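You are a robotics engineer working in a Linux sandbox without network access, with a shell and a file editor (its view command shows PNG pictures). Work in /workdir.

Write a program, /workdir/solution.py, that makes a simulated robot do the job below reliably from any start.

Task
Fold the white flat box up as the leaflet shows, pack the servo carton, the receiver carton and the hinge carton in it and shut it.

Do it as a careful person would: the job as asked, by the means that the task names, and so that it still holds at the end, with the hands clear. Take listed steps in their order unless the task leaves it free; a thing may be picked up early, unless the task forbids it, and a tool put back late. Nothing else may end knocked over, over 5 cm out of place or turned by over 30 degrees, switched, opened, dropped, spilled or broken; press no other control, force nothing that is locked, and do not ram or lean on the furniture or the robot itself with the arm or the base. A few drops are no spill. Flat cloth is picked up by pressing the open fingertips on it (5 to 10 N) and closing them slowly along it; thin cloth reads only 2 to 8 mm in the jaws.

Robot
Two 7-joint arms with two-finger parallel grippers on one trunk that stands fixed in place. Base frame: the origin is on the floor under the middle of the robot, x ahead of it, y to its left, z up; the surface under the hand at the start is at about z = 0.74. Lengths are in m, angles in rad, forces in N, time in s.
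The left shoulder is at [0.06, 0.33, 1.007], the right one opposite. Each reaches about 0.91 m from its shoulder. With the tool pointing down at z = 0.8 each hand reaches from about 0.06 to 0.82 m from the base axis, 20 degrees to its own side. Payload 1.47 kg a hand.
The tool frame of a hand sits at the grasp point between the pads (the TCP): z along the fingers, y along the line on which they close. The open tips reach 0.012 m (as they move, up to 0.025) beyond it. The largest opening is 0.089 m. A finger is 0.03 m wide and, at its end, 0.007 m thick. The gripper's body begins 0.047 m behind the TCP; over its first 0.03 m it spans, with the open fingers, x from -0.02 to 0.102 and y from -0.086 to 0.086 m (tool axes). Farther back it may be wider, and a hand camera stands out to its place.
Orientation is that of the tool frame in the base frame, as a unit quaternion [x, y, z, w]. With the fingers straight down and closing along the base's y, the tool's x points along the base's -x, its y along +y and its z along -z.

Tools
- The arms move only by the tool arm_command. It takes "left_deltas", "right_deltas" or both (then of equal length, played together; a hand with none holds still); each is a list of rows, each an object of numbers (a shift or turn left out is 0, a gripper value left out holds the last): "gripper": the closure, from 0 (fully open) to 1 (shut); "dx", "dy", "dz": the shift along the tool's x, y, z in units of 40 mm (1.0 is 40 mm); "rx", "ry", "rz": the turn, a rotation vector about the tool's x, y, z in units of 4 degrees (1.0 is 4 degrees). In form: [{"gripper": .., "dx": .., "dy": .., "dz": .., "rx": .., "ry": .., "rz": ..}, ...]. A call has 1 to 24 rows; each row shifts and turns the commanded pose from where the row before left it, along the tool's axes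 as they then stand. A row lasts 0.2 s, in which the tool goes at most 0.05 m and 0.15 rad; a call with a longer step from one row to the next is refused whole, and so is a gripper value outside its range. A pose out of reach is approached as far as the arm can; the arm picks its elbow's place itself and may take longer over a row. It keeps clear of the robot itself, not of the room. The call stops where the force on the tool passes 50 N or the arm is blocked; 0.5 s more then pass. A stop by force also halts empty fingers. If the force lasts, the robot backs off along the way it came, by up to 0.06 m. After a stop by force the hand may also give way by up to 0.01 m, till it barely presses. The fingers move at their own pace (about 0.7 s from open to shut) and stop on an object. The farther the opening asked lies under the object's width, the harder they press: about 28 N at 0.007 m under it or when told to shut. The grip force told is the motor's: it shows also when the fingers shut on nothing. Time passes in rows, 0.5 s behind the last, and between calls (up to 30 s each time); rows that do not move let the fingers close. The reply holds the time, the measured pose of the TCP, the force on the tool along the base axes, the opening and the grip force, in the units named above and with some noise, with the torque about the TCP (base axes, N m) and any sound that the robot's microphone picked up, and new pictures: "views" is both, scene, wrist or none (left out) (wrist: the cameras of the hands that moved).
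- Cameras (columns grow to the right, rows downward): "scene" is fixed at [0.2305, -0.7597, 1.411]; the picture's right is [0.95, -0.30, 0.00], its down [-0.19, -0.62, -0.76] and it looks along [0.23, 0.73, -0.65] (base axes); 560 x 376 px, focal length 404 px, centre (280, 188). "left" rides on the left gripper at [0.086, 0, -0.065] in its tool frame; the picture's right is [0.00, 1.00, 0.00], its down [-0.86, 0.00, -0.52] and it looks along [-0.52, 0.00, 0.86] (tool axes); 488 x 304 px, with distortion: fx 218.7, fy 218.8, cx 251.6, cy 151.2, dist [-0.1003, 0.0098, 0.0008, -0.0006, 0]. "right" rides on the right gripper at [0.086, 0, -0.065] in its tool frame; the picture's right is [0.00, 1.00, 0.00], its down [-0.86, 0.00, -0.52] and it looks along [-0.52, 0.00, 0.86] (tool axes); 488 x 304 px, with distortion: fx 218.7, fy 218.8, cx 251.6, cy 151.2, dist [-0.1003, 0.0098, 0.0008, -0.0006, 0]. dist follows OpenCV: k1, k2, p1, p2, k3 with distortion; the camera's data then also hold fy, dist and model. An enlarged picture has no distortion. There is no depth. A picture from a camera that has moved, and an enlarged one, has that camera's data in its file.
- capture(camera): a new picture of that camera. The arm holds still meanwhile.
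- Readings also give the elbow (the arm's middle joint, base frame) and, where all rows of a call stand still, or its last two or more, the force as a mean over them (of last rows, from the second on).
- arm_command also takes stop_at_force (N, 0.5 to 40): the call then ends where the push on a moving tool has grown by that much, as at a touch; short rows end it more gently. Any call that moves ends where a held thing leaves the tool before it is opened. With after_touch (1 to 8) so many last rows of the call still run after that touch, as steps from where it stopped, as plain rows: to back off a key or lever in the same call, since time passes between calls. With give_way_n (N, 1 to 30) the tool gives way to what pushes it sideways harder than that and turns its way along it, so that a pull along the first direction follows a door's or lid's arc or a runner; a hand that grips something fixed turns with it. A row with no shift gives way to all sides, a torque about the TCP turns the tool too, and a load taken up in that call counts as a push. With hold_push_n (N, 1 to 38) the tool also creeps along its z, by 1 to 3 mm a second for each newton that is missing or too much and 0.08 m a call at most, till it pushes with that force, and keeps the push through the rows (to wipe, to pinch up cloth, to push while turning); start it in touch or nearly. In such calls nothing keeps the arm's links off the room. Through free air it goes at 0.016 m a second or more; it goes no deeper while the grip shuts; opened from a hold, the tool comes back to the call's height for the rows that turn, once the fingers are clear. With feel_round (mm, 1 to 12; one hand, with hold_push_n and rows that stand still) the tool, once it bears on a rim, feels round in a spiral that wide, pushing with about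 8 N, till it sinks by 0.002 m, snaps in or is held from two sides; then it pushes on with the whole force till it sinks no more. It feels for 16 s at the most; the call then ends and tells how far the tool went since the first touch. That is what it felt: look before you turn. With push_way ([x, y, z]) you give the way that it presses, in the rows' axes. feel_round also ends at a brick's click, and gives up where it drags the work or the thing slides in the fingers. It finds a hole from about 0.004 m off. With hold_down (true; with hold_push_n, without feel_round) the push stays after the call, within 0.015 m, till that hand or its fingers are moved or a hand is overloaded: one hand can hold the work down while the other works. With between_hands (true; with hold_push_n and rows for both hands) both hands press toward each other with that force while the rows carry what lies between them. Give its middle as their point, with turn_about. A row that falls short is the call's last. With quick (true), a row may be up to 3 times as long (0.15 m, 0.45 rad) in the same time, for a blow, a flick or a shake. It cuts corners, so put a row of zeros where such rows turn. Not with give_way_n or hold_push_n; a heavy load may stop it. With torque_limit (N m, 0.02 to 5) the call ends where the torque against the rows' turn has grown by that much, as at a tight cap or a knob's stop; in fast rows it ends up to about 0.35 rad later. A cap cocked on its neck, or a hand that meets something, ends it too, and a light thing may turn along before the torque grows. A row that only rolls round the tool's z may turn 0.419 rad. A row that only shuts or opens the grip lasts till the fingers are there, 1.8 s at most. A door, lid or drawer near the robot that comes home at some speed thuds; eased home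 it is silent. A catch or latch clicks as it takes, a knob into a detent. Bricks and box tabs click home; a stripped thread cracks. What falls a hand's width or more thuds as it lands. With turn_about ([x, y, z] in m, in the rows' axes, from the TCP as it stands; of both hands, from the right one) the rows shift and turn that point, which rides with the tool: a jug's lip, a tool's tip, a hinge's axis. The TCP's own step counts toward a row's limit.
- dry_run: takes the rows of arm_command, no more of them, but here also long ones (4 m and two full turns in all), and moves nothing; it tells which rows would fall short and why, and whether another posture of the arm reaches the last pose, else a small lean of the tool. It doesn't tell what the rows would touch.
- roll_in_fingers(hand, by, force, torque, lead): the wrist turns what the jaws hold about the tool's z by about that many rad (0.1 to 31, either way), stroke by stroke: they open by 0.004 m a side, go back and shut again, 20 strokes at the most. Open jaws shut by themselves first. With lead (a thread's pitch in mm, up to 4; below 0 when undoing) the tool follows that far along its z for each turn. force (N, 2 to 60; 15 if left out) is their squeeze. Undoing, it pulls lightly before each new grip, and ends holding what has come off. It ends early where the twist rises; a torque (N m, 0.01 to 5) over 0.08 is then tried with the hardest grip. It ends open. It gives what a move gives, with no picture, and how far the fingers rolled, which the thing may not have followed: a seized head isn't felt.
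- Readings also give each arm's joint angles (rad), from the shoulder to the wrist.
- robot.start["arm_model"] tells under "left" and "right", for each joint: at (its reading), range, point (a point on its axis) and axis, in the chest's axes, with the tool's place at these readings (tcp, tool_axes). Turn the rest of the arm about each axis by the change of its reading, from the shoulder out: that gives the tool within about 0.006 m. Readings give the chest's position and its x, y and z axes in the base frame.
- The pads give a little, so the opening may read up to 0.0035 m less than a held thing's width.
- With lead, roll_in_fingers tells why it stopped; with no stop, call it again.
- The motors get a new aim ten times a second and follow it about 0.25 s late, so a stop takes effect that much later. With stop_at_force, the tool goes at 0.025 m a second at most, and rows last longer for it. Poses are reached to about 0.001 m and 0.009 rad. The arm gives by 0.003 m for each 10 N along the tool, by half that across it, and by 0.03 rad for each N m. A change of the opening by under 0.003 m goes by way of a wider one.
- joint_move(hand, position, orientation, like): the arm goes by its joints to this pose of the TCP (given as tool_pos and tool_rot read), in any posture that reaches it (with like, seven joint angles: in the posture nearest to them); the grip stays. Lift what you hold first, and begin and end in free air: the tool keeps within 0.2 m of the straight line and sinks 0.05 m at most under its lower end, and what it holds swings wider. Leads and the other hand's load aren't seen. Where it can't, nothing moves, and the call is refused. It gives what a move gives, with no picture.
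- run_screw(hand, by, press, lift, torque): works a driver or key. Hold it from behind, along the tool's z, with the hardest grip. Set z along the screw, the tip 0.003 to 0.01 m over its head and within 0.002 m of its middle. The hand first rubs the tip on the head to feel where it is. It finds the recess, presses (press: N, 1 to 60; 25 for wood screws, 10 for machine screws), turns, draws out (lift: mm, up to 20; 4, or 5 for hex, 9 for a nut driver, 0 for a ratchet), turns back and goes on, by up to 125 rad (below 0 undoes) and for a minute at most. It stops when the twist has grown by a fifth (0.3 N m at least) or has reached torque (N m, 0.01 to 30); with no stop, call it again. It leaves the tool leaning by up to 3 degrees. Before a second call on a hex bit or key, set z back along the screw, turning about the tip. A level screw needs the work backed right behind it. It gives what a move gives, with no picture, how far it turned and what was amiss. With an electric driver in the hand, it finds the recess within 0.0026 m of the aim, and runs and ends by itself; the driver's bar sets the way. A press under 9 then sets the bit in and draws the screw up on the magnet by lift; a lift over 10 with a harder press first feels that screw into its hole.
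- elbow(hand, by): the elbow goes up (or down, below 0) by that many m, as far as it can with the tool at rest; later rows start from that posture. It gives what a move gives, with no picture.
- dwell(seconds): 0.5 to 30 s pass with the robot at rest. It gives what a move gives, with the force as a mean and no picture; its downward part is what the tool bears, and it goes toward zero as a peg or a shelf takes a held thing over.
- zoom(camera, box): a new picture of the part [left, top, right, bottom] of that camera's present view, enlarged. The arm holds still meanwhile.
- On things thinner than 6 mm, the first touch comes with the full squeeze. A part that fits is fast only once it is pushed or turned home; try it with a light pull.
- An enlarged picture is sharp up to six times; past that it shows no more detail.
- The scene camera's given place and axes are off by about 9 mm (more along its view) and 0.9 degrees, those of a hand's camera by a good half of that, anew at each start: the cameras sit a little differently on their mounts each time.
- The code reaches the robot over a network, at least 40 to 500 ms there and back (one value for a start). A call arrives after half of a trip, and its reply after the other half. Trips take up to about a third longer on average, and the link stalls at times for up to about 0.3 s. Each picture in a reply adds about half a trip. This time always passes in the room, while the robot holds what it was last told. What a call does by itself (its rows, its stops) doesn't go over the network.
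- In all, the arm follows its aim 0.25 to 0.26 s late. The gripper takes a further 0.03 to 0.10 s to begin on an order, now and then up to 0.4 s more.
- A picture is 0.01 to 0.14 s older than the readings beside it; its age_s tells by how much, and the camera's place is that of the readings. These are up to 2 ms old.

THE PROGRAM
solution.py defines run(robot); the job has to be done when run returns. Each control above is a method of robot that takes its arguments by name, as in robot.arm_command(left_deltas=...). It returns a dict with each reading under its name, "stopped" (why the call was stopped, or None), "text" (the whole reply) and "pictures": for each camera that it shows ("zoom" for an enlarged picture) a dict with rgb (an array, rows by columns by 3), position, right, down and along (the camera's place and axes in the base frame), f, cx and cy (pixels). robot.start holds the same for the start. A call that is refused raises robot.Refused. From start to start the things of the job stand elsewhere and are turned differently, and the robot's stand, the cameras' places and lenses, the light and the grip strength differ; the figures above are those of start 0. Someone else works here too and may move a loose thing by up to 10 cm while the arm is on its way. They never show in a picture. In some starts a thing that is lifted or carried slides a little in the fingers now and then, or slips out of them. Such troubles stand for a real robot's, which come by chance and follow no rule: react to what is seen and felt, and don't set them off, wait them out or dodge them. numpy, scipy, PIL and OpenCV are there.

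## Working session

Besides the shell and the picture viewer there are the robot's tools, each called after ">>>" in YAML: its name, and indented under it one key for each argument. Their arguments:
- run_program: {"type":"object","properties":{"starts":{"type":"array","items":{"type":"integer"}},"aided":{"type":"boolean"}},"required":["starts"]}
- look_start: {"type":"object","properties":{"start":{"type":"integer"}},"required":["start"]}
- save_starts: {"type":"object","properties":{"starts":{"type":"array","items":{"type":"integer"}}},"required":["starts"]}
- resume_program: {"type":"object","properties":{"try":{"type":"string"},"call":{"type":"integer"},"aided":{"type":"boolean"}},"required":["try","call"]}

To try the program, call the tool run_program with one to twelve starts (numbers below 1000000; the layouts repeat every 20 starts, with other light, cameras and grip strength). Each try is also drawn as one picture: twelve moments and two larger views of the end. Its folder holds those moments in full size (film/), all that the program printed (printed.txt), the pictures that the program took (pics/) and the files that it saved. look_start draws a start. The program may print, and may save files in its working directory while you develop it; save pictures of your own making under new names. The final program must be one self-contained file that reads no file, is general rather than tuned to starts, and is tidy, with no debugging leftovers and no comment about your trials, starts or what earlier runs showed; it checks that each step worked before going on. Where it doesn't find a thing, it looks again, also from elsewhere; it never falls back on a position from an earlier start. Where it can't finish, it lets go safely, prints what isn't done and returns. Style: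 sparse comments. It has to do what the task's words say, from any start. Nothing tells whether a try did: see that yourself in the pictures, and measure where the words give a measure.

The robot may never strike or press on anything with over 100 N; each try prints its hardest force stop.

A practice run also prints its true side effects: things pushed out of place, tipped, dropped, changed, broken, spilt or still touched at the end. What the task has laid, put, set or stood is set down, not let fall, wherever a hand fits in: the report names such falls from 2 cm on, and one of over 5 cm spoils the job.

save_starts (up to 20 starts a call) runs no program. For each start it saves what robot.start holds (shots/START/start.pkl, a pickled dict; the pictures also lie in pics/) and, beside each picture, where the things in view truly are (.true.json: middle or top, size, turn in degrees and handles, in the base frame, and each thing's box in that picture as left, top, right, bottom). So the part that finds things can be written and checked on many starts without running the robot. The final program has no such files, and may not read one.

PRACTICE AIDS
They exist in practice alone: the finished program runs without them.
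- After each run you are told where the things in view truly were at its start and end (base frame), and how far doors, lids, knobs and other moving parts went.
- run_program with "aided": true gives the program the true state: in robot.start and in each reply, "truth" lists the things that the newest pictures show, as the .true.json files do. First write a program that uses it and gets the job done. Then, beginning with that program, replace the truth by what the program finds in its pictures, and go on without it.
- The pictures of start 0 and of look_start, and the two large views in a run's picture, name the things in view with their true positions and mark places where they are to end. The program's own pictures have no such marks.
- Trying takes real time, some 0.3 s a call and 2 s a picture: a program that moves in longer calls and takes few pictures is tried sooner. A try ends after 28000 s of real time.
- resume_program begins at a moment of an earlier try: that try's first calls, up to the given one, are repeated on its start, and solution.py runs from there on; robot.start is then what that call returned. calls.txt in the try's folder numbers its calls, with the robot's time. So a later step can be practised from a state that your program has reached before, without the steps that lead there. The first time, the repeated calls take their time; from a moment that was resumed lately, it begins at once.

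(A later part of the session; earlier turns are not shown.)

```bash
cd /workdir && sed -n 1,420p src/c_job.py
```

```text
class Crease:
    """Poses that put the pad of the outer finger at a place given from a level crease."""

    def __init__(self, job, hinge, out, camera):
        self.job, self.hinge, self.out, self.camera = job, vec(*hinge, 0), out, camera

    def pad(self, r, z, lean=8.0, gap=40.0):
        axes = stance(self.camera, lean, self.out)
        inward = -axes[:, 1] * np.sign(axes[:, 1] @ heading(self.out))
        return self.job.at(self.hinge + r * heading(self.out) + z * Z + inward * gap / 2, axes, gap)

    def arc(self, angle, r, dz=0.0, **hand):
        return self.pad(r * cos(angle) + 1.5 * sin(angle), r * sin(angle) + 1.5 - 1.5 * cos(angle) + dz, **hand)

    def angle(self, pose):
        """How far a panel is folded whose outside the pad touches."""
        out = self.job.box.axes @ heading(self.out)
        tip = pose.tip + pose.axes[:, 1] * np.sign(pose.axes[:, 1] @ out) * pose.gap / 2
        arm = tip - self.job.box.place(self.hinge + 1.5 * Z)
        return (np.degrees(np.arctan2(arm[2], arm @ out) - 1.5 / np.hypot(arm[2], arm @ out)) + 90) % 360 - 90


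class Job:
    def __init__(self, robot):
        self.rig = Rig(robot)
        self.box = Box()
        self.eyes = Eyes(robot, self.box)
        self.troubles = Failed, robot.Refused
        self.table_edge = None
        self.packed = []
        self.source = None

    # Looking

    def at(self, tip, axes, gap):
        return Pose(self.box.place(vec(*tip)), self.box.axes @ axes, gap)

    def look(self, hand, panel=None):
        view = self.eyes.look(hand)
        if not self.eyes.track(view, panel):
            raise Failed("the box is not where it was")
        return view

    def hover(self, hand, tip, axes, gap, panel=None):
        """Goes above a place on the box and finds the box anew from there."""
        self.rig.travel(hand, self.at(tip, axes, gap))
        return self.look(hand, panel)

    def inspect(self, hand, x, y, camera, panel=None):
        return self.hover(hand, vec(x, y, 130) - 40 * heading(camera), stance(camera), OPEN, panel)

    def overview(self, hand, x, y):
        self.rig.travel(hand, Pose(vec(x, y, TABLE + 300), stance(180), OPEN))
        return self.eyes.look(hand)

    def find_box(self):
        for x, y in ((320, -230), (400, -130), (280, -330)):
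            view = self.overview("right", x, y)
            self.eyes.scan(view)
            if self.eyes.fit([view], 15, calibrate=self.table_edge is None) > 0.5:
                return view
        raise Failed("the box is nowhere to be seen")

    def find_cartons(self, *names):
        found = {}
        for x, y in ((330, 150), (470, 130), (self.box.origin[0] - 90, self.box.origin[1]), (260, 20), (400, 300)):
            view = self.overview("left", x, y)
            for name in set(names) - set(found):
                if carton := self.eyes.find_carton(view, name):
                    found[name] = carton
            if len(found) == len(names):
                return view, list(found.values())
        raise Failed(f"the {' and '.join(set(names) - set(found))} carton is nowhere to be seen")

    def survey(self):
        """Finds the blank and, from several views of it, how the cameras sit on the hands."""
        views = [self.overview("left", 320, 170), self.find_box()]
        self.park("left")
        for hand, side in (("right", -1), ("left", 1)):
            for camera, height, lean in ((-90 * side, 170, 0), (0, 110, 0), (90 * side, 130, 15)):
                tip = self.box.place(vec(0, 60 * side, height)) + 30 * heading(camera)
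                self.rig.travel(hand, Pose(tip, stance(camera, lean, 90 * side), OPEN))
                views.append(self.eyes.look(hand))
            self.park(hand)
        if self.eyes.fit(views, 15, calibrate=True) < 0.7:
            raise Failed("the views of the blank do not agree")
        self.table_edge = self.eyes.table_edge(views)

    # Holding and sliding the box

    def park(self, hand):
        side = 1 if hand == "left" else -1
        self.rig.travel(hand, self.at((0, 250 * side, 200), stance(90 * side), OPEN))

    def hold(self, hand, y, lean, gap, force=27.0, z=3.0):
        """Pins the box to the table with the fingertips, the wrist leaning to its own side."""
        side = 90 if hand == "left" else -90
        tip, axes = vec(0, y, z + 15 * sin(lean)), stance(side, lean, side)
        self.hover(hand, tip, axes, gap)
        self.rig.move(hand, self.at(tip + 8 * Z, axes, gap))
        self.rig.press(hand, self.at(tip, axes, gap), force)

    def free_place(self, ys, room):
        """Of these places for the box along the table, the last one before it comes too near a carton."""
        box, (_, cartons) = self.box, self.find_cartons(*CARTONS)
        x = max(400, self.table_edge + 186)
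        rim = box.local(box.in_room(box.state, box.owner, box.rim))
        for y in ys:
            if min(carton.distances(rim + vec(x, y + 5, 0)).min() for carton in cartons) < room:
                break
        return vec(x, y, TABLE)

    def square_up(self):
        """Slides the blank, caught between two fingertips in opposite notches, square to the robot."""
        def pegs(loose, z):
            return {"left": self.at((-99.3 - 10 * loose, 153.3 + 10 * loose, z), stance(90), 0),
                    "right": self.at(vec(114 + 16 * loose, -144.2 - 7 * loose, z) + 15 * tilted[:, 0], tilted, 0)}

        rig, box, tilted = self.rig, self.box, stance(0, 25, 180)
        goal = self.free_place(np.arange(-330, box.origin[1] + 20, 5), 32)
        for _ in range(5):
            if np.linalg.norm(goal - box.origin) < 8 and abs(box.yaw) < 3:
                return
            for hand in HANDS:
                rig.travel(hand, pegs(1, 0)[hand])
            for hand in HANDS:
                self.look(hand)
            rig.together(pegs(1, 8))
            rig.together(pegs(1, 0), stride=4, still=3)
            if all(rig.pose(hand).tip[2] < rig.aim[hand].tip[2] + 2 for hand in HANDS):
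                way, middle = [pegs(0, 0)], vec(0, -69, 0)
                start, yaw = box.place(middle), box.yaw
                for k in steps(0, 1, 0.1):
                    box.yaw = (1 - k) * yaw
                    box.origin = start + k * (goal + middle - start) - box.axes @ middle
                    way.append(pegs(0, 0))
                rig.together(*way, stride=4, still=3)
                rig.together(pegs(0.4, 0), stride=5)
            rig.together(pegs(0.4, 110))
            self.look("left")
        raise Failed("the blank would not slide into place")

    def pinch(self, hand, pose):
        """Comes along the tool onto a panel and shuts the fingers on it."""
        rig = self.rig
        rig.move(hand, pose.moved(-45 * pose.axes[:, 2]).with_gap(40), pose.with_gap(40))
        rig.move(hand, pose.with_gap(pose.gap + 10), still=2)
        rig.move(hand, pose, still=2)
        if rig.pose(hand).gap < 1.2:
            raise Failed("the fingers missed the panel")

    def shift(self):
        """Slides the box by its finished front wall, so that the lid lies in reach of both hands."""
        rig, box = self.rig, self.box
        self.park("right")
        goal = self.free_place(box.origin[1] + np.arange(0, 100, 5), 60)
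        grip = (0, 78.4, 30), stance(0), 5.0
        self.hover("left", *grip[:2], 40)
        self.pinch("left", self.at(*grip))
        box.origin, box.yaw = goal, 0.0
        rig.feel("left", self.at(*grip), stride=12)
        rig.feel("left", self.at(*grip).with_gap(30))
        self.inspect("left", 40, 0, 0)

    # Folding

    def fold_until(self, panel, least, angle, overbend, viewpoint):
        """Overbends a panel until, having sprung back, it stays folded far enough."""
        box = self.box
        if box.slack[panel] > 5:
            self.inspect(*viewpoint, panel)
        for _ in range(3):
            short = least - box.bend[panel]
            if short <= 0:
                return
            overbend(angle + (min(3 + 1.5 * short, 8) if short < 12 else 0))
            self.inspect(*viewpoint, panel)
        if box.bend[panel] < least - 8:
            raise Failed(f"a panel stays at {box.bend[panel]:.0f} degrees")

    def catch_edge(self, hand, crease, length, preload):
        """Lifts a flat panel by pushing a pad against its cut edge. True if it came along."""
        rig = self.rig
        out = self.box.axes @ heading(crease.out)
        near = np.linalg.norm((crease.pad(length, 0).tip - SHOULDER[hand])[:2]) < 245
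        gap = 70.0 if near else 40.0
        rig.move(hand, crease.pad(length + 8, 40, gap=gap), crease.pad(length + 7, 5, gap=gap))
        if not preload:
            return True
        for low in (-0.5, -1.5, -2.5):
            if rig.feel(hand, crease.pad(length + 6, low, gap=gap))[2] > 1.5:
                break
        else:
            low = 0.3
        # A push away from the shoulder bends the arm down, one toward it up.
        way, depth = [crease.pad(length - 1, low, gap=gap)], 13.0
        low += 1.3 - 3.2 * out @ outward(hand, rig.aim[hand].tip)
        for _ in range(4):
            push = rig.feel(hand, *way, crease.pad(length - depth, low, gap=gap), stride=3)
            load, way = push @ out - 0.6 * max(push[2], 0), []
            if push @ out < 3:
                return False
            if load > preload - 1.5 and push[2] < 5:
                break
            low += np.clip(0.3 * (push[2] - 1), 0, 1.2)
            depth += np.clip(1.2 * (preload - load), 0, 4)
        arcs = [crease.arc(a, length - depth + (depth - 13) * max(a - 30, 0) / 30, low, gap=gap)
                for a in (2, 5, *steps(5, 60, 5))]
        caught = rig.feel(hand, *arcs) @ out > 2.5
        rig.move(hand, crease.arc(35, length + 4, gap=gap), crease.pad(length + 6, 8, gap=gap), stride=8)
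        return caught

    def get_under(self, hand, panel, crease, length):
        """Leaves the outer finger beside the panel's raised edge."""
        for preload in (11.5, 12.5, 13.5):
            self.rig.travel(hand, crease.pad(length - 10, 0))
            self.look(hand, panel)
            if self.catch_edge(hand, crease, length, preload if self.box.bend[panel] < 14 else 0):
                self.box.expect(panel, max(self.box.bend[panel], 20))
                # The push slides the box a little, which also eases the other hand's hold.
                self.rig.bear("left" if hand == "right" else "right", 27)
                self.look(hand)
                return
            self.box.expect(panel, 3)
        raise Failed("a panel's edge would not lift")

    def raise_panel(self, hand, panel, catch, fold, length, angle, wait=3.0):
        """Lifts a panel at one place along its crease and overbends it at another."""
        rig, r = self.rig, length - 11
        start = self.box.bend[panel] - 28
        if start > 20:
            rig.travel(hand, fold.arc(start, r))
            rig.move(hand, fold.arc(start, r))
        else:
            self.get_under(hand, panel, catch, length)
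            rig.move(hand, catch.pad(length, 3, gap=rig.aim[hand].gap),
                     *[catch.arc(a, r - 2) for a in steps(0, 75, 8)], stride=6)
            start = 75
            if fold is not catch:
                rig.move(hand, catch.arc(40, r), catch.pad(length - 4, 15), fold.pad(length - 4, 15), stride=15)
                start = 30
        self.box.expect(panel, 0.6 * angle)
        asked = angle + 4
        push = rig.feel(hand, *[fold.arc(a, r) for a in steps(start, asked, 8)], stride=8)
        for _ in range(4):
            missing = angle - fold.angle(rig.pose(hand))
            if missing < 1.5 or np.linalg.norm(push) > 24:
                break
            asked += min(10, 1.3 * missing)
            push = rig.feel(hand, fold.arc(asked, r))
        if wait:
            rig.wait(wait)
        rig.move(hand, *[fold.arc(a, r) for a in steps(asked, 0.6 * angle - 25, 12)], stride=12)

    def fold_side(self, sx):
        def overbend(angle):
            self.raise_panel("right", ("side", sx), catch, fold, 53.5, angle)
            # The flat front and back walls have bent the ears outward.
            for sy in (-1, 1):
                self.box.expect(("ear", sx, sy), -33)

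        catch, fold = (Crease(self, (96.5 * sx, y), 90 - 90 * sx, -90) for y in (32, -35))
        if self.box.bend["ear", sx, -1] < 20:
            self.fold_until(("side", sx), 85, 149, overbend, ("right", 96 * sx, -120, -90))

    def fold_ear(self, hand, sx, sy):
        """Sweeps the ear in with the shut fingers, low down, where the soft side wall is stiffest."""
        def peg(a):
            axes = stance(0, 22 * sin(max(a, 0)), 90 * sy)
            along, out = vec(-sx * sin(a), sy * cos(a), 0), vec(sx * cos(a), sy * sin(a), 0)
            girth = (np.array([(15, 6), (8, 12.5)]) @ np.abs(out @ axes[:, :2])).max()
            return self.at(vec(97 * sx, 78.3 * sy, 10) + 42 * along + (1.5 + girth) * out, axes, 0)

        def overbend(angle):
            start = self.at((148 * sx, 108 * sy, 10), stance(0), 0)
            rig.travel(hand, start)
            rig.move(hand, start)
            self.box.expect(ear, 88)
            rig.feel(hand, *[peg(a) for a in steps(-30, angle, 10)], stride=10)
            rig.wait(3)
            rig.move(hand, *[peg(a) for a in steps(angle, 60, 15)], stride=15)

        rig, ear = self.rig, ("ear", sx, sy)
        self.fold_until(ear, 82 - 3 * sy, 153, overbend, (hand, 0, 130 * sy, 90 * sy))

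    def fold_sides(self):
        if self.box.bend["side", -1] < 10:
            self.square_up()
        self.park("right")
        self.hold("left", 45, 22, 50, 22 if self.box.bend["side", -1] < 14 else 27)
        for sx in (-1, 1):
            self.fold_side(sx)
        for sx in (1, -1):
            self.fold_ear("right", sx, -1)

    def roll_front(self):
        """Lifts the front wall by its inner wall, sweeps it upright and squeezes the two together."""
        def grip(a, lean, gap=0.0):
            axes = stance(0, lean, 90)
            return self.at(vec(0, 81.7 + 59.7 * cos(a), 1.5 + 59.7 * sin(a)) - 25 * axes[:, 2], axes, gap)

        def sweep(a, r=49):
            return wall.arc(a, r, lean=32 + a / 5, gap=OPEN)

        rig, box, hand, wall = self.rig, self.box, "left", Crease(self, (20, 81.7), 90, 0)
        if box.bend["front"] < 18:
            self.hover(hand, (0, 165, 0), stance(0, 20, 90), 40)
            self.pinch(hand, grip(box.bend["front"], 20))
            box.expect("front", 28)
            box.expect("inner", 60)
            rig.feel(hand, *[grip(a, 20 - a / 2) for a in steps(0, 60, 6)], stride=8)
            rig.feel(hand, *[grip(a, -5) for a in steps(60, 30, 10)], grip(30, -5, OPEN), stride=10)
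            self.look(hand, "front")
        else:
            self.inspect(hand, 60, 150, 0, "front")
        if box.bend["front"] < 18:
            raise Failed("the front wall did not come up")
        start = max(12, box.bend["front"] - 20)
        for panel, bend in (("front", 50), ("top", 5), ("inner", 70)):
            box.expect(panel, bend)
        rig.feel(hand, sweep(start, 76), *map(sweep, steps(start, 87, 8)), stride=10)
        for lean in (50, 0):
            rig.feel(hand, wall.arc(87, 49, lean=lean, gap=43))
        for r, z, gap in (3.5, 40, 43), (3.5, 31, 35), (3.5, 25, 26.5), (2.5, 18, 22), (2, 18, 14):
            rig.feel(hand, wall.pad(r, z, 0, gap))
            if rig.pose(hand).gap > 48:
                raise Failed("the inner wall is wedged between the fingers")
        for panel, bend in (("front", 90), ("top", 60), ("inner", 120)):
            box.expect(panel, bend)

    def press_top(self):
        rig, axes = self.rig, stance(-90, 15, 0)
        way = [self.at(tip, axes, 0) for tip in ((90, -24, 110), (78, 76, 88), (68, 76, 68))]
        rig.rise("right")
        rig.move("right", *way)
        rig.press("right", self.at((68, 76, 58), axes, 0), 27)
        if rig.pose("right").tip[2] > TABLE + 55.8:
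            rig.bear("right", 35)
        rig.wait(3)
        rig.move("right", rig.pose("right").with_gap(0), *way[::-1])

    def nudge_side(self, sx):
        """Pushes a side upright, so that its ear no longer props up the top of the front wall."""
        def pad(x):
            return self.at((sx * (x - 20), -45, 35), stance(-90, 25, -90), 40)

        rig = self.rig
        rig.travel("right", pad(112))
        rig.move("right", pad(112))
        for x in (99, 97.5, 96):
            if sx * rig.feel("right", pad(x))[0] > 4 or rig.clicks:
                break
        rig.move("right", pad(108))

    def latch_front(self):
        """With the double wall loosely between the fingers, the tilted palm presses its top down."""
        rig, hand, tilted = self.rig, "left", stance(0, 45, 180)
        rig.feel(hand, self.at((20, 78.6, 18), stance(0), 0))
        rig.feel(hand, self.at((20, 78.6, 18), stance(0), 20))
        rig.feel(hand, self.at((-10, 78.6, 30), tilted, 20), stride=8)
        rig.feel(hand, self.at((-10, 78.6, 28), tilted, 8.5))
        rig.press(hand, self.at((-10, 78.6, 18), tilted, 8.5), 25)
        self.press_top()
        if not rig.clicks:
            for sx in (-1, 1):
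                self.nudge_side(sx)
            self.press_top()
        rig.feel(hand, rig.pose(hand).with_gap(8.5), stride=8)
        rig.feel(hand, self.at((-10, 78.6, 22), tilted, 40))
        rig.rise(hand, 160)

    def fold_front(self):
        rig, box = self.rig, self.box
        self.park("left")
        self.hold("right", -24, 28, 70)
        if box.bend["front"] < 10:
            for sx in (1, -1):
                self.fold_ear("left", sx, 1)
            crease = Crease(self, (0, 138), 90, 0)
            self.fold_until("inner", 55, 121, partial(self.raise_panel, "left", "inner", crease, crease, 53),
                            ("left", 60, 170, 0))
        if box.bend["top"] < 30 or box.bend["front"] < 75:
            rig.clicks = 0
            self.roll_front()
        else:
            astride = self.at((20, 70, 18), stance(0), 60)
            rig.travel("left", astride)
            rig.move("left", astride, stride=10)
        self.latch_front()
        if not rig.clicks:
            raise Failed("the front wall's tabs did not click home")
        tray = ["front", "top", "inner", ("side", -1), ("side", 1), ("ear", -1, 1), ("ear", 1, 1)]
        for panel in tray:
            box.expect(panel, 90, 4)
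        self.inspect("left", 0, 130, 90)
        if box.bend["front"] < 82:
            raise Failed("the front wall did not stay up")
        for panel in tray:
            box.expect(panel, 90, 0)

    def check_back_ears(self):
        """An ear that stands out over the back wall would keep it from rising."""
        box, ears = self.box, [("ear", sx, -1) for sx in (-1, 1)]
        for ear in ears:
            box.expect(ear, box.bend[ear])
        self.park("left")
        self.inspect("right", 0, -130, -90)
        if min(box.bend[ear] for ear in ears) < 84:
            self.fold_sides()

    def fold_lid_edges(self):
        self.rig.travel("right", self.at((-60, -330, 150), stance(-90), 40))
        self.hold("left", -190, 28, 50)
        # The flap is left springy, so that it holds the lid shut.
        crease = Crease(self, (0, -287.4), -90, 0)
        self.fold_until("flap", 40, 100, partial(self.raise_panel, "right", "flap", crease, crease, 44, wait=0),
                        ("right", 60, -310, 0))
        for sx in (-1, 1):
```

```bash
cd /workdir && sed -n 420,680p src/c_job.py
```

```text
        for sx in (-1, 1):
            catch, fold = (Crease(self, (92.6 * sx, y), 90 - 90 * sx, -90) for y in (-202, -250))
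            self.fold_until(("wing", sx), 91, 159, partial(self.raise_panel, "right", ("wing", sx), catch, fold, 45),
                            ("right", 92 * sx, -330, -90))

    def on_lid(self, wall, slope, d, lean, gap, off=0.0):
        """The front fingertip on the outside of the lid, d from its crease. A shut lid has slope 0."""
        hinge = vec(0, -81.7 - 52.8 * cos(wall), 1.5 + 52.8 * sin(wall))
        along, out = vec(0, cos(slope), sin(slope)), vec(0, -sin(slope), cos(slope))
        finger = hinge + d * along + (off + 1.5 + 2.5 * abs(sin(slope - lean))) * out
        return self.at(finger - (gap / 2 + 2.5) * vec(0, cos(lean), sin(lean)), stance(0, lean, -90), gap)

    def behind_lid(self, a, gap=0.0, d=130.0):
        return self.on_lid(min(a, 90), 180 - a, d, max(50, 81 - 0.35 * a), gap)

    def way_behind_lid(self):
        return self.at((0, -325, 160), stance(0, 45, -90), 0), self.behind_lid(18, d=180), self.behind_lid(18)

    def raise_back(self):
        """Lifts the back wall and the lid by the flap, then pushes them upright from behind."""
        def grip(a, gap=0.0, s=22.0):
            axes = stance(0, 33 - 0.7 * a, -90)
            return self.at(vec(0, -81.7 - 207 * cos(a), 1.5 + 207 * sin(a)) - s * axes[:, 2], axes, gap)

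        rig, box, hand = self.rig, self.box, "right"
        self.hold("left", -10, 15, 70, 20)
        if box.bend["back"] < 16:
            self.hover(hand, (0, -330, 0), stance(0, 33, -90), 40)
            start = box.bend["back"]
            self.pinch(hand, grip(start))
            box.expect("back", 22)
            rig.feel(hand, *[grip(a) for a in steps(start, 64, 4)], stride=15)
            rig.wait(2)
            rig.feel(hand, *[grip(a) for a in steps(64, 34, 6)], grip(34, 50), stride=25)
            rig.move(hand, grip(34, 50, 80))
            self.look(hand, "back")
            if box.bend["back"] < 16:
                raise Failed("the back wall did not come up")
        else:
            rig.travel(hand, self.way_behind_lid()[0], 280)
        rig.move(hand, *self.way_behind_lid())
        box.expect("back", 40)
        rig.feel(hand, *[self.behind_lid(a) for a in steps(18, 102, 6)], stride=20)
        rig.wait(3)
        rig.move(hand, *[self.behind_lid(a) for a in steps(102, 26, 10)], *self.way_behind_lid()[::-1], stride=30)
        self.inspect("left", 40, -30, 0, "back")
        if box.bend["back"] < 28:
            raise Failed("the back wall's crease did not take")

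    # Packing

    def grasps(self, view, carton):
        """The ways to take a carton from above: how awkward each is, its camera heading and its offset."""
        box, foot = self.box, carton.foot
        clutter = (view.saturation > 0.3).astype("f4")
        cv2.fillConvexPoly(clutter, cv2.convexHull(view.project(carton.corners()).round().astype("i4")), 0)
        for skewed, quarter, offset in product((False, True), range(4), (0, -10, 10)):
            camera = ((box.yaw if skewed else carton.yaw) + 90 * quarter + 180) % 360 - 180
            gap = carton.opening(camera)
            fingers, knuckles = (foot + lattice(offset + vec(-16, 0, 16), np.r_[-beside, beside]) @ turn(Z, camera).T
                                 for beside in (gap / 2 + np.arange(0, 13, 4), gap / 2 + np.arange(-10, 31, 10)))
            sight, lens = foot + 45 * heading(camera), foot + (offset + 100) * heading(camera) + 50 * Z
            cost = skewed + (gap + abs(offset)) / 40 + abs(camera) / 500 + 4 * view.share(clutter, fingers)
            # Far back, the camera's mount may meet the leaflet.
            cost += (lens[0] > self.table_edge + 410) * view.share(view.warmth > 0.07, lens[None])
            for points, weight in (fingers, 0.3), (knuckles, 0.1), (sight, 0.03):
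                cost += weight * max(6 - np.min(box.room(points) * np.sign(box.room(foot))), 0)
            if -170 < camera < 125:
                yield cost, camera, offset

    def approach(self, name, view, carton):
        """Brings the open fingers above the carton, following it if it is not where it seemed."""
        def above(height):
            camera = planned_camera + (carton.yaw - planned.yaw + 90) % 180 - 90
            tip = carton.centre + offset * heading(camera)
            return Pose(tip, stance(camera), carton.opening(camera)).at_height(height)

        for _ in range(4):
            (_, planned_camera, offset), planned, seen = min(self.grasps(view, carton)), carton, False
            self.rig.travel("left", above(110))
            for height in (110, 64):
                self.rig.move("left", above(height))
                view = self.eyes.look("left")
                if now := self.eyes.find_carton(view, name, carton):
                    carton, seen = now, now.is_like(planned)
                    if not seen:
                        break
            if seen:
                self.rig.move("left", above(64), stride=10)
                return carton, offset
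        raise Failed(f"the {name} carton is not where it was")

    def pick(self, name, carton):
        rig = self.rig
        rig.grope("left", rig.aim["left"].at_height(5.5))
        self.source = rig.pose("left").moved(Z).with_gap(0)
        rig.move("left", self.source, still=5)
        if rig.pose("left").gap < 13:
            raise Failed(f"the fingers missed the {name} carton")
        view = self.eyes.look("left")
        in_sight = self.box.room(view.eye) * self.box.room(carton.foot) > 0
        if in_sight and abs(view.end_shift(carton, self.source.axes[:, 0], *CARTONS[name][1])) > 15:
            raise Failed(f"the {name} carton is gripped off its middle")
        rig.laden = True

    def carry(self, name, pose):
        self.rig.move("left", pose.at_height(self.source.tip[2] - TABLE + 72), stride=20)
        if self.rig.pose("left").gap < 13:
            raise Failed(f"the {name} carton has slipped from the fingers")

    def set_down(self):
        rig = self.rig
        rig.move("left", rig.aim["left"].at_height(60), stride=10)
        for _ in range(2):
            rig.grope("left", rig.aim["left"].at_height(4))
            if rig.pose("left").tip[2] < self.source.tip[2] + 10:
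                break
        rig.laden = False
        now = rig.pose("left")
        rig.move("left", now.with_gap(now.gap + 10), still=4)
        rig.move("left", rig.aim["left"].at_height(110))

    def free_spot(self, width):
        """A place on the box's floor with room for the held carton and the fingers."""
        def overlap(spot):
            return sum(np.sum(carton.distances(self.box.place(needed + spot)) < 1) for carton in self.packed)

        needed = np.vstack([lattice(np.linspace(-1, 1, 5) * (47 - width / 2), (-width / 2, 0, width / 2)),
                            lattice((-15, 0, 15), (-width / 2 - 18, width / 2 + 18))])
        if width > 45:
            return min(lattice((-53, 53, 0), (-2,)), key=overlap)
        return min((vec(0, 23, 0), *lattice((-48, 48), (-25, 23)), vec(0, -25, 0)), key=overlap)

    def lies_well(self, carton):
        """Whether the carton is in the box, clear of where the wings and the flap come down."""
        return bool(carton) and self.box.room(carton.corners()).min() > 12

    def pack(self, name):
        view, (carton,) = self.find_cartons(name)
        if self.lies_well(carton) and min(self.grasps(view, carton))[0] > 2.5:
            return self.packed.append(carton)
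        carton, offset = self.approach(name, view, carton)
        self.pick(name, carton)
        spot = self.free_spot(self.rig.pose("left").gap) + offset * X
        for pose in (self.source, self.at((0, 130 * (self.box.room(self.source.tip) < 0), 0), stance(0), 0),
                     self.at(spot, stance(0), 0)):
            self.carry(name, pose)
        self.look("left")
        self.carry(name, self.at(spot, stance(0), 0))
        self.set_down()
        for viewpoint in (50, 0, 0), (0, 40, 90):
            carton = self.eyes.find_carton(self.inspect("left", *viewpoint), name)
            if self.lies_well(carton):
                return self.packed.append(carton)
        raise Failed(f"the {name} carton does not lie well in the box")

    # Shutting

    def on_flap(self, slope, pitch, r):
        """A corner of the shut fingertips on the outside of the flap, which points down by pitch."""
        hinge = vec(0, -81.7 + 152.9 * cos(slope), 54.3 + 152.9 * sin(slope))
        corner = hinge + r * vec(0, cos(pitch), -sin(pitch)) + 1.5 * vec(0, sin(pitch), cos(pitch))
        axes = stance(90, 25, 90)
        return self.at(corner + 15 * axes[:, 0], axes, 0)

    def shut(self):
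        """The right hand lowers the lid, its rear finger keeping the back wall up; the left tucks the flap in."""
        def lid(slope):
            lean = np.interp(slope, (0, 33, 42, 54), (8, 41, 38, 50))
            return self.on_lid(90, slope, np.interp(slope, (42, 85), (82, 130)), lean, OPEN)

        def lower(start, end, stride):
            if np.linalg.norm(rig.feel("right", *map(lid, steps(start, end, 3)), stride=stride)) > 12:
                rig.move("right", *map(lid, steps(end, 90, 5)), *upright[::-1], stride=15)
                box.expect("lid", 0.6 * (76 - end))
                raise Failed("the lid jams")

        rig, box = self.rig, self.box
        self.hold("left", 83.2, 28, 0, 20, z=48.8)
        rig.travel("right", self.way_behind_lid()[0], 280)
        rig.move("right", *self.way_behind_lid())
        upright = [self.behind_lid(a, OPEN * (a - 30) / 60) for a in steps(24, 90, 6)]
        rig.feel("right", *upright, stride=20)
        for start, end in ((90, 60), (60, 42), (42, 37), (37, 33)):
            lower(start, end, 15)
        rig.feel("left", rig.pose("left"), self.at((0, 92, 62), stance(90, 28, 90), 0),
                 self.at((0, 150, 90), stance(90, 25, 90), 0), stride=12)
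        lower(33, 23, 10)
        rig.feel("left", self.at((0, 150, 125), stance(90, 25, 90), 0), self.on_flap(23, -15, 27), stride=20)
        rig.feel("left", *[self.on_flap(23, pitch, 27) for pitch in steps(0, 110, 10)])
        slopes = [*steps(23, 12, 1.4), 12, 12, 12]
        rig.play({"right": [lid(slope) for slope in slopes],
                  "left": [self.on_flap(slope, 110, min(27, 7 + slope)) for slope in slopes]})
        rig.feel("left", rig.aim["left"].moved(box.axes @ vec(0, 25, 8)))
        rig.move("left", self.at((0, 150, 100), stance(90, 25, 90), 0))
        lower(12, 2, 4)
        for panel in box.panels:
            box.expect(panel, 90, 8 * (panel in ("back", "lid")))
        on_top = self.at((0, 55, 59), stance(90, 10, 90), 0)
        rig.move("left", on_top.at_height(90))
        rig.feel("left", on_top)
        rig.wait(4)
        rig.feel("right", self.on_lid(90, 2, 76, 12, OPEN, 20))
        self.park("left")
        self.check_shut()

    def check_shut(self):
        """Seen low from behind, only a lid that stands open shows beyond the front wall."""
        self.rig.wait(5)
        self.inspect("right", 0, -130, -90, "lid")
        self.park("right")
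        if self.eyes.doubt["lid"] < 3 and self.box.bend["back"] + self.box.bend["lid"] < 175:
            raise Failed("the lid does not stay down")

    # The whole job

    def let_go(self):
        rig = self.rig
        if rig.laden and rig.pose("left").gap > 13:
            with suppress(*self.troubles):
                self.carry("held", self.source)
                self.set_down()
        rig.laden = False
        for hand in sorted(HANDS, key=lambda hand: rig.force(hand)[2]):
            with suppress(*self.troubles):
                rig.withdraw(hand)

    def attempt(self, step):
        for _ in range(3):
            try:
                return step()
            except self.troubles as trouble:
                print(f"Trying again: {trouble}.")
            self.let_go()
            self.find_box()
        step()

    def stages(self):
        return [("finding the box", self.survey),
                ("folding up the sides", self.fold_sides),
                ("folding up the front wall", self.fold_front),
                ("bringing the lid within reach", self.shift),
                ("checking the back ears", self.check_back_ears),
                ("folding the wings and the flap", self.fold_lid_edges),
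                ("folding up the back wall", self.raise_back),
                *[(f"packing the {name} carton", partial(self.pack, name)) for name in CARTONS],
                ("shutting the lid", self.shut)]


def run(robot):
    job = Job(robot)
    stages = job.stages()
    try:
        while stages:
            job.attempt(stages[0][1])
            stages.pop(0)
    except job.troubles as trouble:
        job.let_go()
        print(f"Giving up: {trouble}. Not done: {', '.join(name for name, _ in stages)}.")
    else:
        print("The box is folded, packed and shut.")
```

```bash
cd /workdir && cat src/z_debug.py; grep -n "" runs/075_start2916/log.txt | awk -F: '{print}' | grep -n -E "roll_front|latch_front|TROUBLE|press_top|STAGE|pinch" | cut -c1-260 | head -70
```

```text
# ---------------- debugging only
import builtins, time, pickle
np.set_printoptions(suppress=True, precision=1, linewidth=200)
_log = open('log.txt', 'w')
def print(*a, **k):
    builtins.print(*a, **k, file=_log); _log.flush()
def truth(rep):
    return {t['name'].replace('white flat box ', '').replace('white flat ', ''): t for t in rep.get('truth', [])}
def ang(rep):
    T = truth(rep)
    return ' '.join(f"{''.join(w[0] for w in n.split())}={t['now']:.0f}" for n, t in sorted(T.items()) if 'now' in t and abs(t['now']) > 0.6) + (f" box {T['box']['centre']} {(T['box']['yaw'])%360-180} tilt {T['box']['tilt']}" if 'box' in T else '')
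STRICT = False
class Spy:
    def __init__(s, robot):
        s.r = robot; s.start = robot.start; s.Refused = robot.Refused; s.n = 0; s.last = robot.start
    def __getattr__(s, name):
        f = getattr(s.r, name)
        def call(**k):
            try: rep = f(**k)
            except s.Refused as e:
                print('   REFUSED', name, str(e)[:200]); raise
            s.n += 1; s.last = rep
            ex = [l[:190] for l in rep['text'].split('\n') if 'click' in l or 'sound' in l or not l.startswith(('left_', 'right_', 'chest', 'time_s', 'left joints', 'right joints', 'stops so far')) and 'as much as was asked' not in l]
            if ex and name in ('arm_command', 'joint_move', 'dwell'): 
                print('   NOTE', s.n, ex)
                if STRICT and any('limit' in l or 'out of reach' in l for l in ex): raise Failed(ex[0][:80])
            return rep
        return call
def zoom_at(robot, cam, pic, P, half):
    d = np.array(P) / 1000 - pic['position']; z = d @ pic['along']
    u = pic['cx'] + pic['f'] * (d @ pic['right']) / z; v = pic['cy'] + pic['f'] * (d @ pic['down']) / z
    w = pic['f'] * half / 1000 / z; H, W = (376, 560) if cam == 'scene' else (304, 488); h = w * H / W
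    return robot.zoom(camera=cam, box=[int(max(0, u - w)), int(max(0, v - h)), int(min(W, u + w)), int(min(H, v + h))])

import sys
JOB = []
_seen = {}
def note(hand=None, tag=''):
    if not JOB: return
    j = JOB[0]; rig = j.rig; B = j.box.axes
    f = sys._getframe(1)
    while f.f_back and not (isinstance(f.f_locals.get('self'), Job) or f.f_code.co_name == 'run'): f = f.f_back
    s = f'[{rig.robot.n}] {f.f_code.co_name}:{f.f_lineno - f.f_code.co_firstlineno} {tag}'
    if hand:
        p = rig.pose(hand); fmt = lambda v: '(' + ','.join(f'{x:.1f}' for x in v) + ')'
        s += f" {hand[0]} {fmt(B.T @ (p.tip - j.box.origin))} g{p.gap:.0f} F{fmt(B.T @ rig.force(hand))}"
    T = truth(rig.robot.last)
    now = {''.join(w[0] for w in n.split()): f"{t['now']:.0f}".replace('-0', '0') for n, t in sorted(T.items()) if 'now' in t}
    if 'box' in T: b = T['box']; now['box'] = f"{b['centre'][0]*1000:.0f},{b['centre'][1]*1000:.0f},{b['yaw']%360-180:.0f}"; now['tilt'] = f"{b['tilt']:.0f}"
    s += ' ' + ' '.join(f'{k}={v}' for k, v in now.items() if _seen.get(k, '0') != v); _seen.update(now)
    print(s)
_feel = Rig.feel
def _feel2(self, hand, *a, **k):
    F = _feel(self, hand, *a, **k); note(hand); return F
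Rig.feel = _feel2
_jump = Rig.jump
def _jump2(self, hand, *a, **k):
    _jump(self, hand, *a, **k); note(None, 'jump ' + hand[0])
Rig.jump = _jump2
ABB={'fw':'front','wt':'top','iw':'inner','bw':'back','l':'lid','lf':'flap','ls':('side',1),'rs':('side',-1),'llw':('wing',1),'rlw':('wing',-1),'lfe':('ear',1,1),'lbe':('ear',1,-1),'rfe':('ear',-1,1),'rbe':('ear',-1,-1)}
def _tags():
    f = sys._getframe(2); tags = []
    while f and f.f_code.co_name not in ('run', 'attempt'): tags.append(f.f_code.co_name); f = f.f_back
    return '/'.join(t for t in tags[::-1] if t not in ('look', 'hover', 'fold_until', 'overbend', 'step2', 'track', 'raise_panel') and t[0] != '_')
_init = Job.__init__
def _init2(self, robot):
    _init(self, Spy(robot)); JOB.append(self)
Job.__init__ = _init2
_N = [0]
_look = Eyes.look
def _look2(self, hand):
    v = _look(self, hand); note(None, 'look %d' % _N[0]); _N[0] += 1
    with open('looks.pkl', 'ab') as o:
        pickle.dump(dict(tag=_tags(), call=self.robot.n, hand=hand, reply=self.robot.last, seen=dict(_seen), prior=self.box.state, slack=dict(self.box.slack),
                         mounts={h: m.copy() for h, m in self.mounts.items()}, tables=dict(self.tables), edge=JOB[0].table_edge, packed=[vars(c) for c in JOB[0].packed]), o)
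    return v
Eyes.look = _look2
_fit = Eyes.fit
def _fit2(self, views, *a, **k):
    q = _fit(self, views, *a, **k); b = self.box; T = truth(self.robot.last)
    e = ' err ' + str(b.state[:3] - (T['box']['centre'][0] * 1000, T['box']['centre'][1] * 1000, T['box']['yaw'] % 360 - 180)) if 'box' in T else ''
    print(f'   FIT {_tags()} q{q:.2f} {b.state[:3]}{e}', ' '.join(f'{a}~{b.bend[p]:.0f}' + (f'({b.bend[p] - float(_seen[a]):+.0f})' if a in _seen else '') for a, p in ABB.items() if b.slack[p] > 1 and self.doubt[p] < 3))
    return q
Eyes.fit = _fit2
_fc = Eyes.find_carton
def _fc2(self, view, name, *a):
    c = _fc(self, view, name, *a); t = truth(self.robot.last).get(name + ' carton')
    print('   CARTON', name, c and (c.centre, round(c.yaw), c.size), t and (t['centre'], t['yaw'], t['tilt']))
    return c
Eyes.find_carton = _fc2
_att = Job.attempt
def _att2(self, step):
    def step2():
        try: return step()
        except self.troubles as e:
            import traceback; print(traceback.format_exc(limit=-4)); builtins.print('TROUBLE', self.rig.robot.n, str(e)[:150]); self.rig.robot.capture(camera='scene'); raise
    _att(self, step2); note(None, 'STAGE DONE')
Job.attempt = _att2
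_run = run
def run(robot):
    try: _run(robot)
    finally: builtins.print(_seen, 'calls', JOB[0].rig.robot.n, open('log.txt').read().splitlines()[-1][:200])
def restore(robot, run, call):
    j = Job(robot); L = []
    with open(f'/workdir/runs/{run}/looks.pkl', 'rb') as f, suppress(EOFError):
        while True: L.append(pickle.load(f))
    l = next((l for l in L if l['call'] > call), L[-1])
    j.box.state = l['prior']; j.box.slack = l['slack']; j.eyes.mounts = l['mounts']; j.eyes.tables = l['tables']; j.table_edge = l['edge']; j.packed = [Carton(**c) for c in l.get('packed', [])]
    return j
_es = View.end_shift
def _es2(self, *a):
    r = _es(self, *a); print('   ENDSHIFT', round(float(r), 1)); return r
View.end_shift = _es2
_rows = Rig.rows
def _rows2(self, hand, poses):
    last = self.aim[hand]
    for p in poses:
        if 0.05 < abs(p.gap - last.gap) < 3.2: note(None, f'SMALLGAP {last.gap:.1f}->{p.gap:.1f}')
        last = p
    return _rows(self, hand, poses)
Rig.rows = _rows2
22:22:[19] _att2:5 STAGE DONE 
96:96:[114] _att2:5 STAGE DONE 
129:129:   FIT fold_front/roll_front q0.83 [440.9 -80.2   0.5] err [-0.1 -0.2 -0.5] iw~74(+55) ls~88(-0) rs~86(-0) lfe~86(-2) rfe~88(-0)
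130:130:[169] roll_front:15  l (0.1,107.9,77.5) g3 F(0.4,0.6,-6.6) bw=1 fw=58 iw=10 wt=31 box=441,-78,1 tilt=1
131:131:[170] roll_front:16  l (-0.0,132.2,56.3) g89 F(0.2,-0.3,-0.2) bw=0 fw=27 iw=17 wt=45 box=442,-78,1 tilt=0
133:133:   FIT fold_front/roll_front q0.90 [441.  -78.3   0.6] err [-1.  -0.3 -0.4] fw~27(+0) iw~64(+47) rs~86(-0) lfe~87(-1) rfe~88(-0)
134:134:[172] roll_front:25  l (19.5,57.7,84.6) g89 F(0.9,2.4,-1.4) fw=85 lfe=89 rfe=89
135:135:[173] roll_front:27  l (20.4,72.7,67.3) g45 F(-0.1,1.1,2.5) fw=79 rfe=88 wt=56
136:136:[174] roll_front:27  l (19.4,62.9,53.1) g44 F(-0.1,0.5,4.7) fw=82 iw=27 rfe=89 rs=87 wt=78
137:137:[175] roll_front:29  l (19.3,62.9,43.9) g44 F(0.8,0.4,5.2) fw=88 iw=28 lfe=90 rfe=90 rs=88 wt=86
138:138:[176] roll_front:29  l (20.2,66.5,36.4) g37 F(-1.8,1.9,10.1) fw=90 iw=34 lfe=92 ls=90 rfe=92 rs=90 wt=96
139:139:[177] roll_front:29  l (19.4,65.6,30.9) g28 F(-1.5,-4.8,8.3) fw=88 iw=43 lfe=90 rfe=90 wt=97
140:140:[178] roll_front:29  l (20.1,64.5,29.1) g28 F(-2.6,-4.3,16.0) iw=44 wt=98
141:141:[179] roll_front:29  l (20.2,64.4,29.2) g28 F(-1.3,-10.2,13.1) iw=45 wt=97
142:142:[180] latch_front:3  l (20.2,64.4,29.2) g28 F(-0.5,-12.2,14.1) box=442,-77,1
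144:144:[181] latch_front:4 SMALLGAP 69.6->70.0 iw=37 wt=96
145:145:[183] latch_front:4  l (19.8,65.6,29.2) g28 F(-3.6,-14.3,15.4) iw=44 wt=97 box=442,-76,1
146:146:[184] latch_front:5  l (-1.8,70.1,42.7) g28 F(12.9,-15.2,22.2) iw=42 box=440,-72,2
147:147:[185] latch_front:6  l (-2.0,70.3,42.5) g28 F(9.8,-11.6,31.2) 
175:175:   FIT fold_front/roll_front/inspect q0.63 [426.6 -57.7   6.8] err [-0.4  0.3 -0.2] fw~51(+1) ls~90(-0) rs~90(+0) rbe~88(-0)
176:176:[206] roll_front:25  l (19.9,57.7,84.4) g89 F(0.9,1.5,-0.2) fw=84 lfe=89 rfe=89
177:177:[207] roll_front:27  l (20.0,72.7,67.5) g45 F(-0.7,1.1,2.3) fw=77 wt=61
178:178:[208] roll_front:27  l (20.1,63.9,53.3) g44 F(-0.4,0.8,4.9) iw=28 wt=81
179:179:[209] roll_front:29  l (21.0,62.5,43.8) g44 F(-0.3,1.0,6.0) fw=85 iw=30 wt=86 box=428,-58,7
180:180:[210] roll_front:29  l (21.4,66.5,35.0) g37 F(-1.8,1.3,9.2) fw=90 iw=36 lfe=90 rfe=90 wt=97
181:181:[211] roll_front:29  l (21.4,66.4,31.0) g29 F(1.3,-5.2,8.5) iw=47
182:182:[212] roll_front:29  l (21.9,65.6,30.0) g29 F(-1.6,-4.8,18.5) 
183:183:[213] roll_front:29  l (21.9,65.8,30.1) g29 F(-0.7,-10.2,14.9) 
184:184:[214] latch_front:3  l (21.9,66.1,30.0) g29 F(-0.6,-11.7,15.9) fw=89 iw=48
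186:186:[217] latch_front:4  l (21.8,68.0,28.9) g29 F(-0.1,-11.1,15.3) fw=88 box=429,-55,8
187:187:[218] latch_front:5  l (-0.8,68.9,42.6) g29 F(15.2,-12.9,23.4) iw=45 box=428,-55,8
188:188:[219] latch_front:6  l (-1.0,68.9,42.5) g29 F(11.4,-10.2,31.4) box=428,-54,8
216:216:   FIT fold_front/roll_front/inspect q0.69 [425.9 -46.3   8.5] err [-1.1 -0.3 -0.5] fw~52(+1) ls~90(-0) rs~90(+0) rbe~88(-0)
217:217:[241] roll_front:25  l (20.1,57.5,84.8) g89 F(-0.4,2.1,0.3) fw=85 lfe=89 rfe=89
218:218:[242] roll_front:27  l (19.9,73.1,68.6) g44 F(-0.5,1.5,2.5) fw=72 wt=67
219:219:[243] roll_front:27  l (20.2,63.6,52.7) g44 F(0.1,0.5,5.1) fw=73 iw=31 wt=81
220:220:[244] roll_front:29  l (21.5,60.4,47.9) g45 F(-2.4,1.2,14.0) fw=74 iw=45 lfe=90 rfe=90 wt=71
221:221:[245] roll_front:29  l (21.5,58.7,43.6) g38 F(-1.7,-5.3,18.5) fw=77 iw=63 wt=58
222:222:[246] roll_front:29  l (21.8,58.1,38.5) g29 F(-0.1,-13.1,14.8) fw=80 iw=87 lfe=89 rfe=89 wt=41
223:223:[247] roll_front:29  l (21.4,60.8,27.7) g26 F(0.9,-13.6,11.1) fw=86 iw=104 ls=91 rs=91 wt=37 box=427,-45,9
224:224:[248] roll_front:29  l (20.8,62.6,27.8) g25 F(1.7,-16.7,8.7) iw=97 wt=45 box=426,-43,9
225:225:[249] latch_front:3  l (20.5,63.7,27.7) g25 F(0.8,-19.0,8.2) iw=95 wt=47 box=426,-42,10
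226:226:[250] latch_front:4  l (19.8,63.4,27.8) g21 F(-0.3,-18.8,8.3) fw=87 lfe=90 rfe=90 wt=54 box=426,-41,10
227:227:[251] latch_front:5  l (-3.9,66.2,42.6) g21 F(12.1,-13.8,18.3) fw=85 iw=76 lfe=89 rfe=89 wt=63 box=424,-39,11
228:228:[252] latch_front:6  l (-6.2,65.1,42.0) g19 F(8.2,-13.4,24.7) fw=86 iw=77 wt=64
255:255:   FIT fold_front/roll_front/inspect q0.62 [412.6  -7.   11.3] err [-0.4 -2.  -0.7] ls~90(-1) rs~90(+0)
256:256:   FIT fold_front/roll_front/inspect q0.66 [417.4 -31.2  11.4] err [  4.4 -26.2  -0.6] ls~90(-1) rs~90(+0)
257:257:   FIT fold_front/roll_front/inspect q0.66 [415.8 -23.   11.4] err [  2.8 -18.   -0.6] ls~90(-1) rs~90(+0)
258:258:   FIT fold_front/roll_front/inspect q0.66 [413.8 -13.1  11.3] err [ 0.8 -8.1 -0.7] ls~90(-1) rs~90(+0)
259:259:   FIT fold_front/roll_front/inspect q0.61 [411.3  -0.6  11.3] err [-1.7  4.4 -0.7] fw~58(+7) ls~90(-1) rs~90(+0)
260:260:   FIT fold_front/roll_front/inspect q0.70 [407.2  19.3  11.4] err [-5.8 24.3 -0.6] fw~80(+29) ls~90(-1) rs~90(+0) lfe~85(-3)
261:261:   FIT fold_front/roll_front/inspect q0.62 [407.3  19.3  11.4] err [-5.7 24.3 -0.6] ls~90(-1) rs~90(+0) lfe~85(-3)
262:262:   FIT fold_front/roll_front/inspect q0.61 [407.3  19.3  11.4] err [-5.7 24.3 -0.6] ls~90(-1) rs~90(+0) lfe~86(-2)
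263:263:[273] roll_front:25  l (19.9,57.0,85.1) g89 F(-0.0,1.2,0.7) fw=54
264:264:[274] roll_front:27  l (19.2,71.9,67.5) g43 F(1.5,1.7,2.6) fw=44 wt=60
265:265:[275] roll_front:27  l (19.5,64.3,49.3) g42 F(-0.1,0.1,0.2) fw=41 wt=57
266:266:[276] roll_front:29  l (19.8,65.6,42.3) g44 F(-1.7,5.4,8.7) fw=34 iw=56 rfe=87 rs=91 wt=70
267:267:[277] roll_front:29  l (20.1,72.5,34.9) g38 F(-3.3,11.9,13.6) fw=24 iw=41 lfe=87 wt=87 box=413,-6,12
269:269:[278] roll_front:29 SMALLGAP 26.8->26.5 fw=11 iw=68 lfe=88 rfe=88 rs=90 wt=82 box=414,-6,11
270:270:[278] roll_front:29 SMALLGAP 69.5->70.0 
271:271:[280] roll_front:29  l (20.2,72.5,25.6) g27 F(1.5,0.8,2.1) fw=9 iw=70 wt=81
272:272:[281] roll_front:29  l (20.1,72.2,18.8) g22 F(0.5,-0.4,3.4) fw=0 iw=80 wt=80 box=414,-6,12
273:273:[282] roll_front:29  l (19.8,72.3,21.7) g16 F(-1.3,-4.6,8.5) iw=86 wt=70
274:274:[283] latch_front:3  l (20.0,73.1,23.9) g15 F(-2.4,-5.6,12.7) iw=91 wt=62
275:275:[284] latch_front:4  l (19.7,77.0,20.5) g23 F(-1.6,-1.3,7.5) iw=83 wt=69
277:277:[285] latch_front:5 SMALLGAP 22.6->20.0 iw=82 wt=70 box=413,-5,12
278:278:[287] latch_front:5  l (-8.2,76.9,31.6) g22 F(4.2,-0.1,5.8) iw=79 rfe=87 wt=74 box=415,-4,13
279:279:[288] latch_front:6  l (-8.4,76.5,32.7) g19 F(2.2,0.2,13.6) wt=72
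280:280:[289] latch_front:7  l (-8.0,74.8,29.5) g19 F(1.2,8.5,48.0) iw=85 rfe=89 rs=92 wt=74
281:281:[290] latch_front:7  l (-7.8,74.7,29.8) g19 F(0.1,-3.4,26.7) iw=86 wt=73
```

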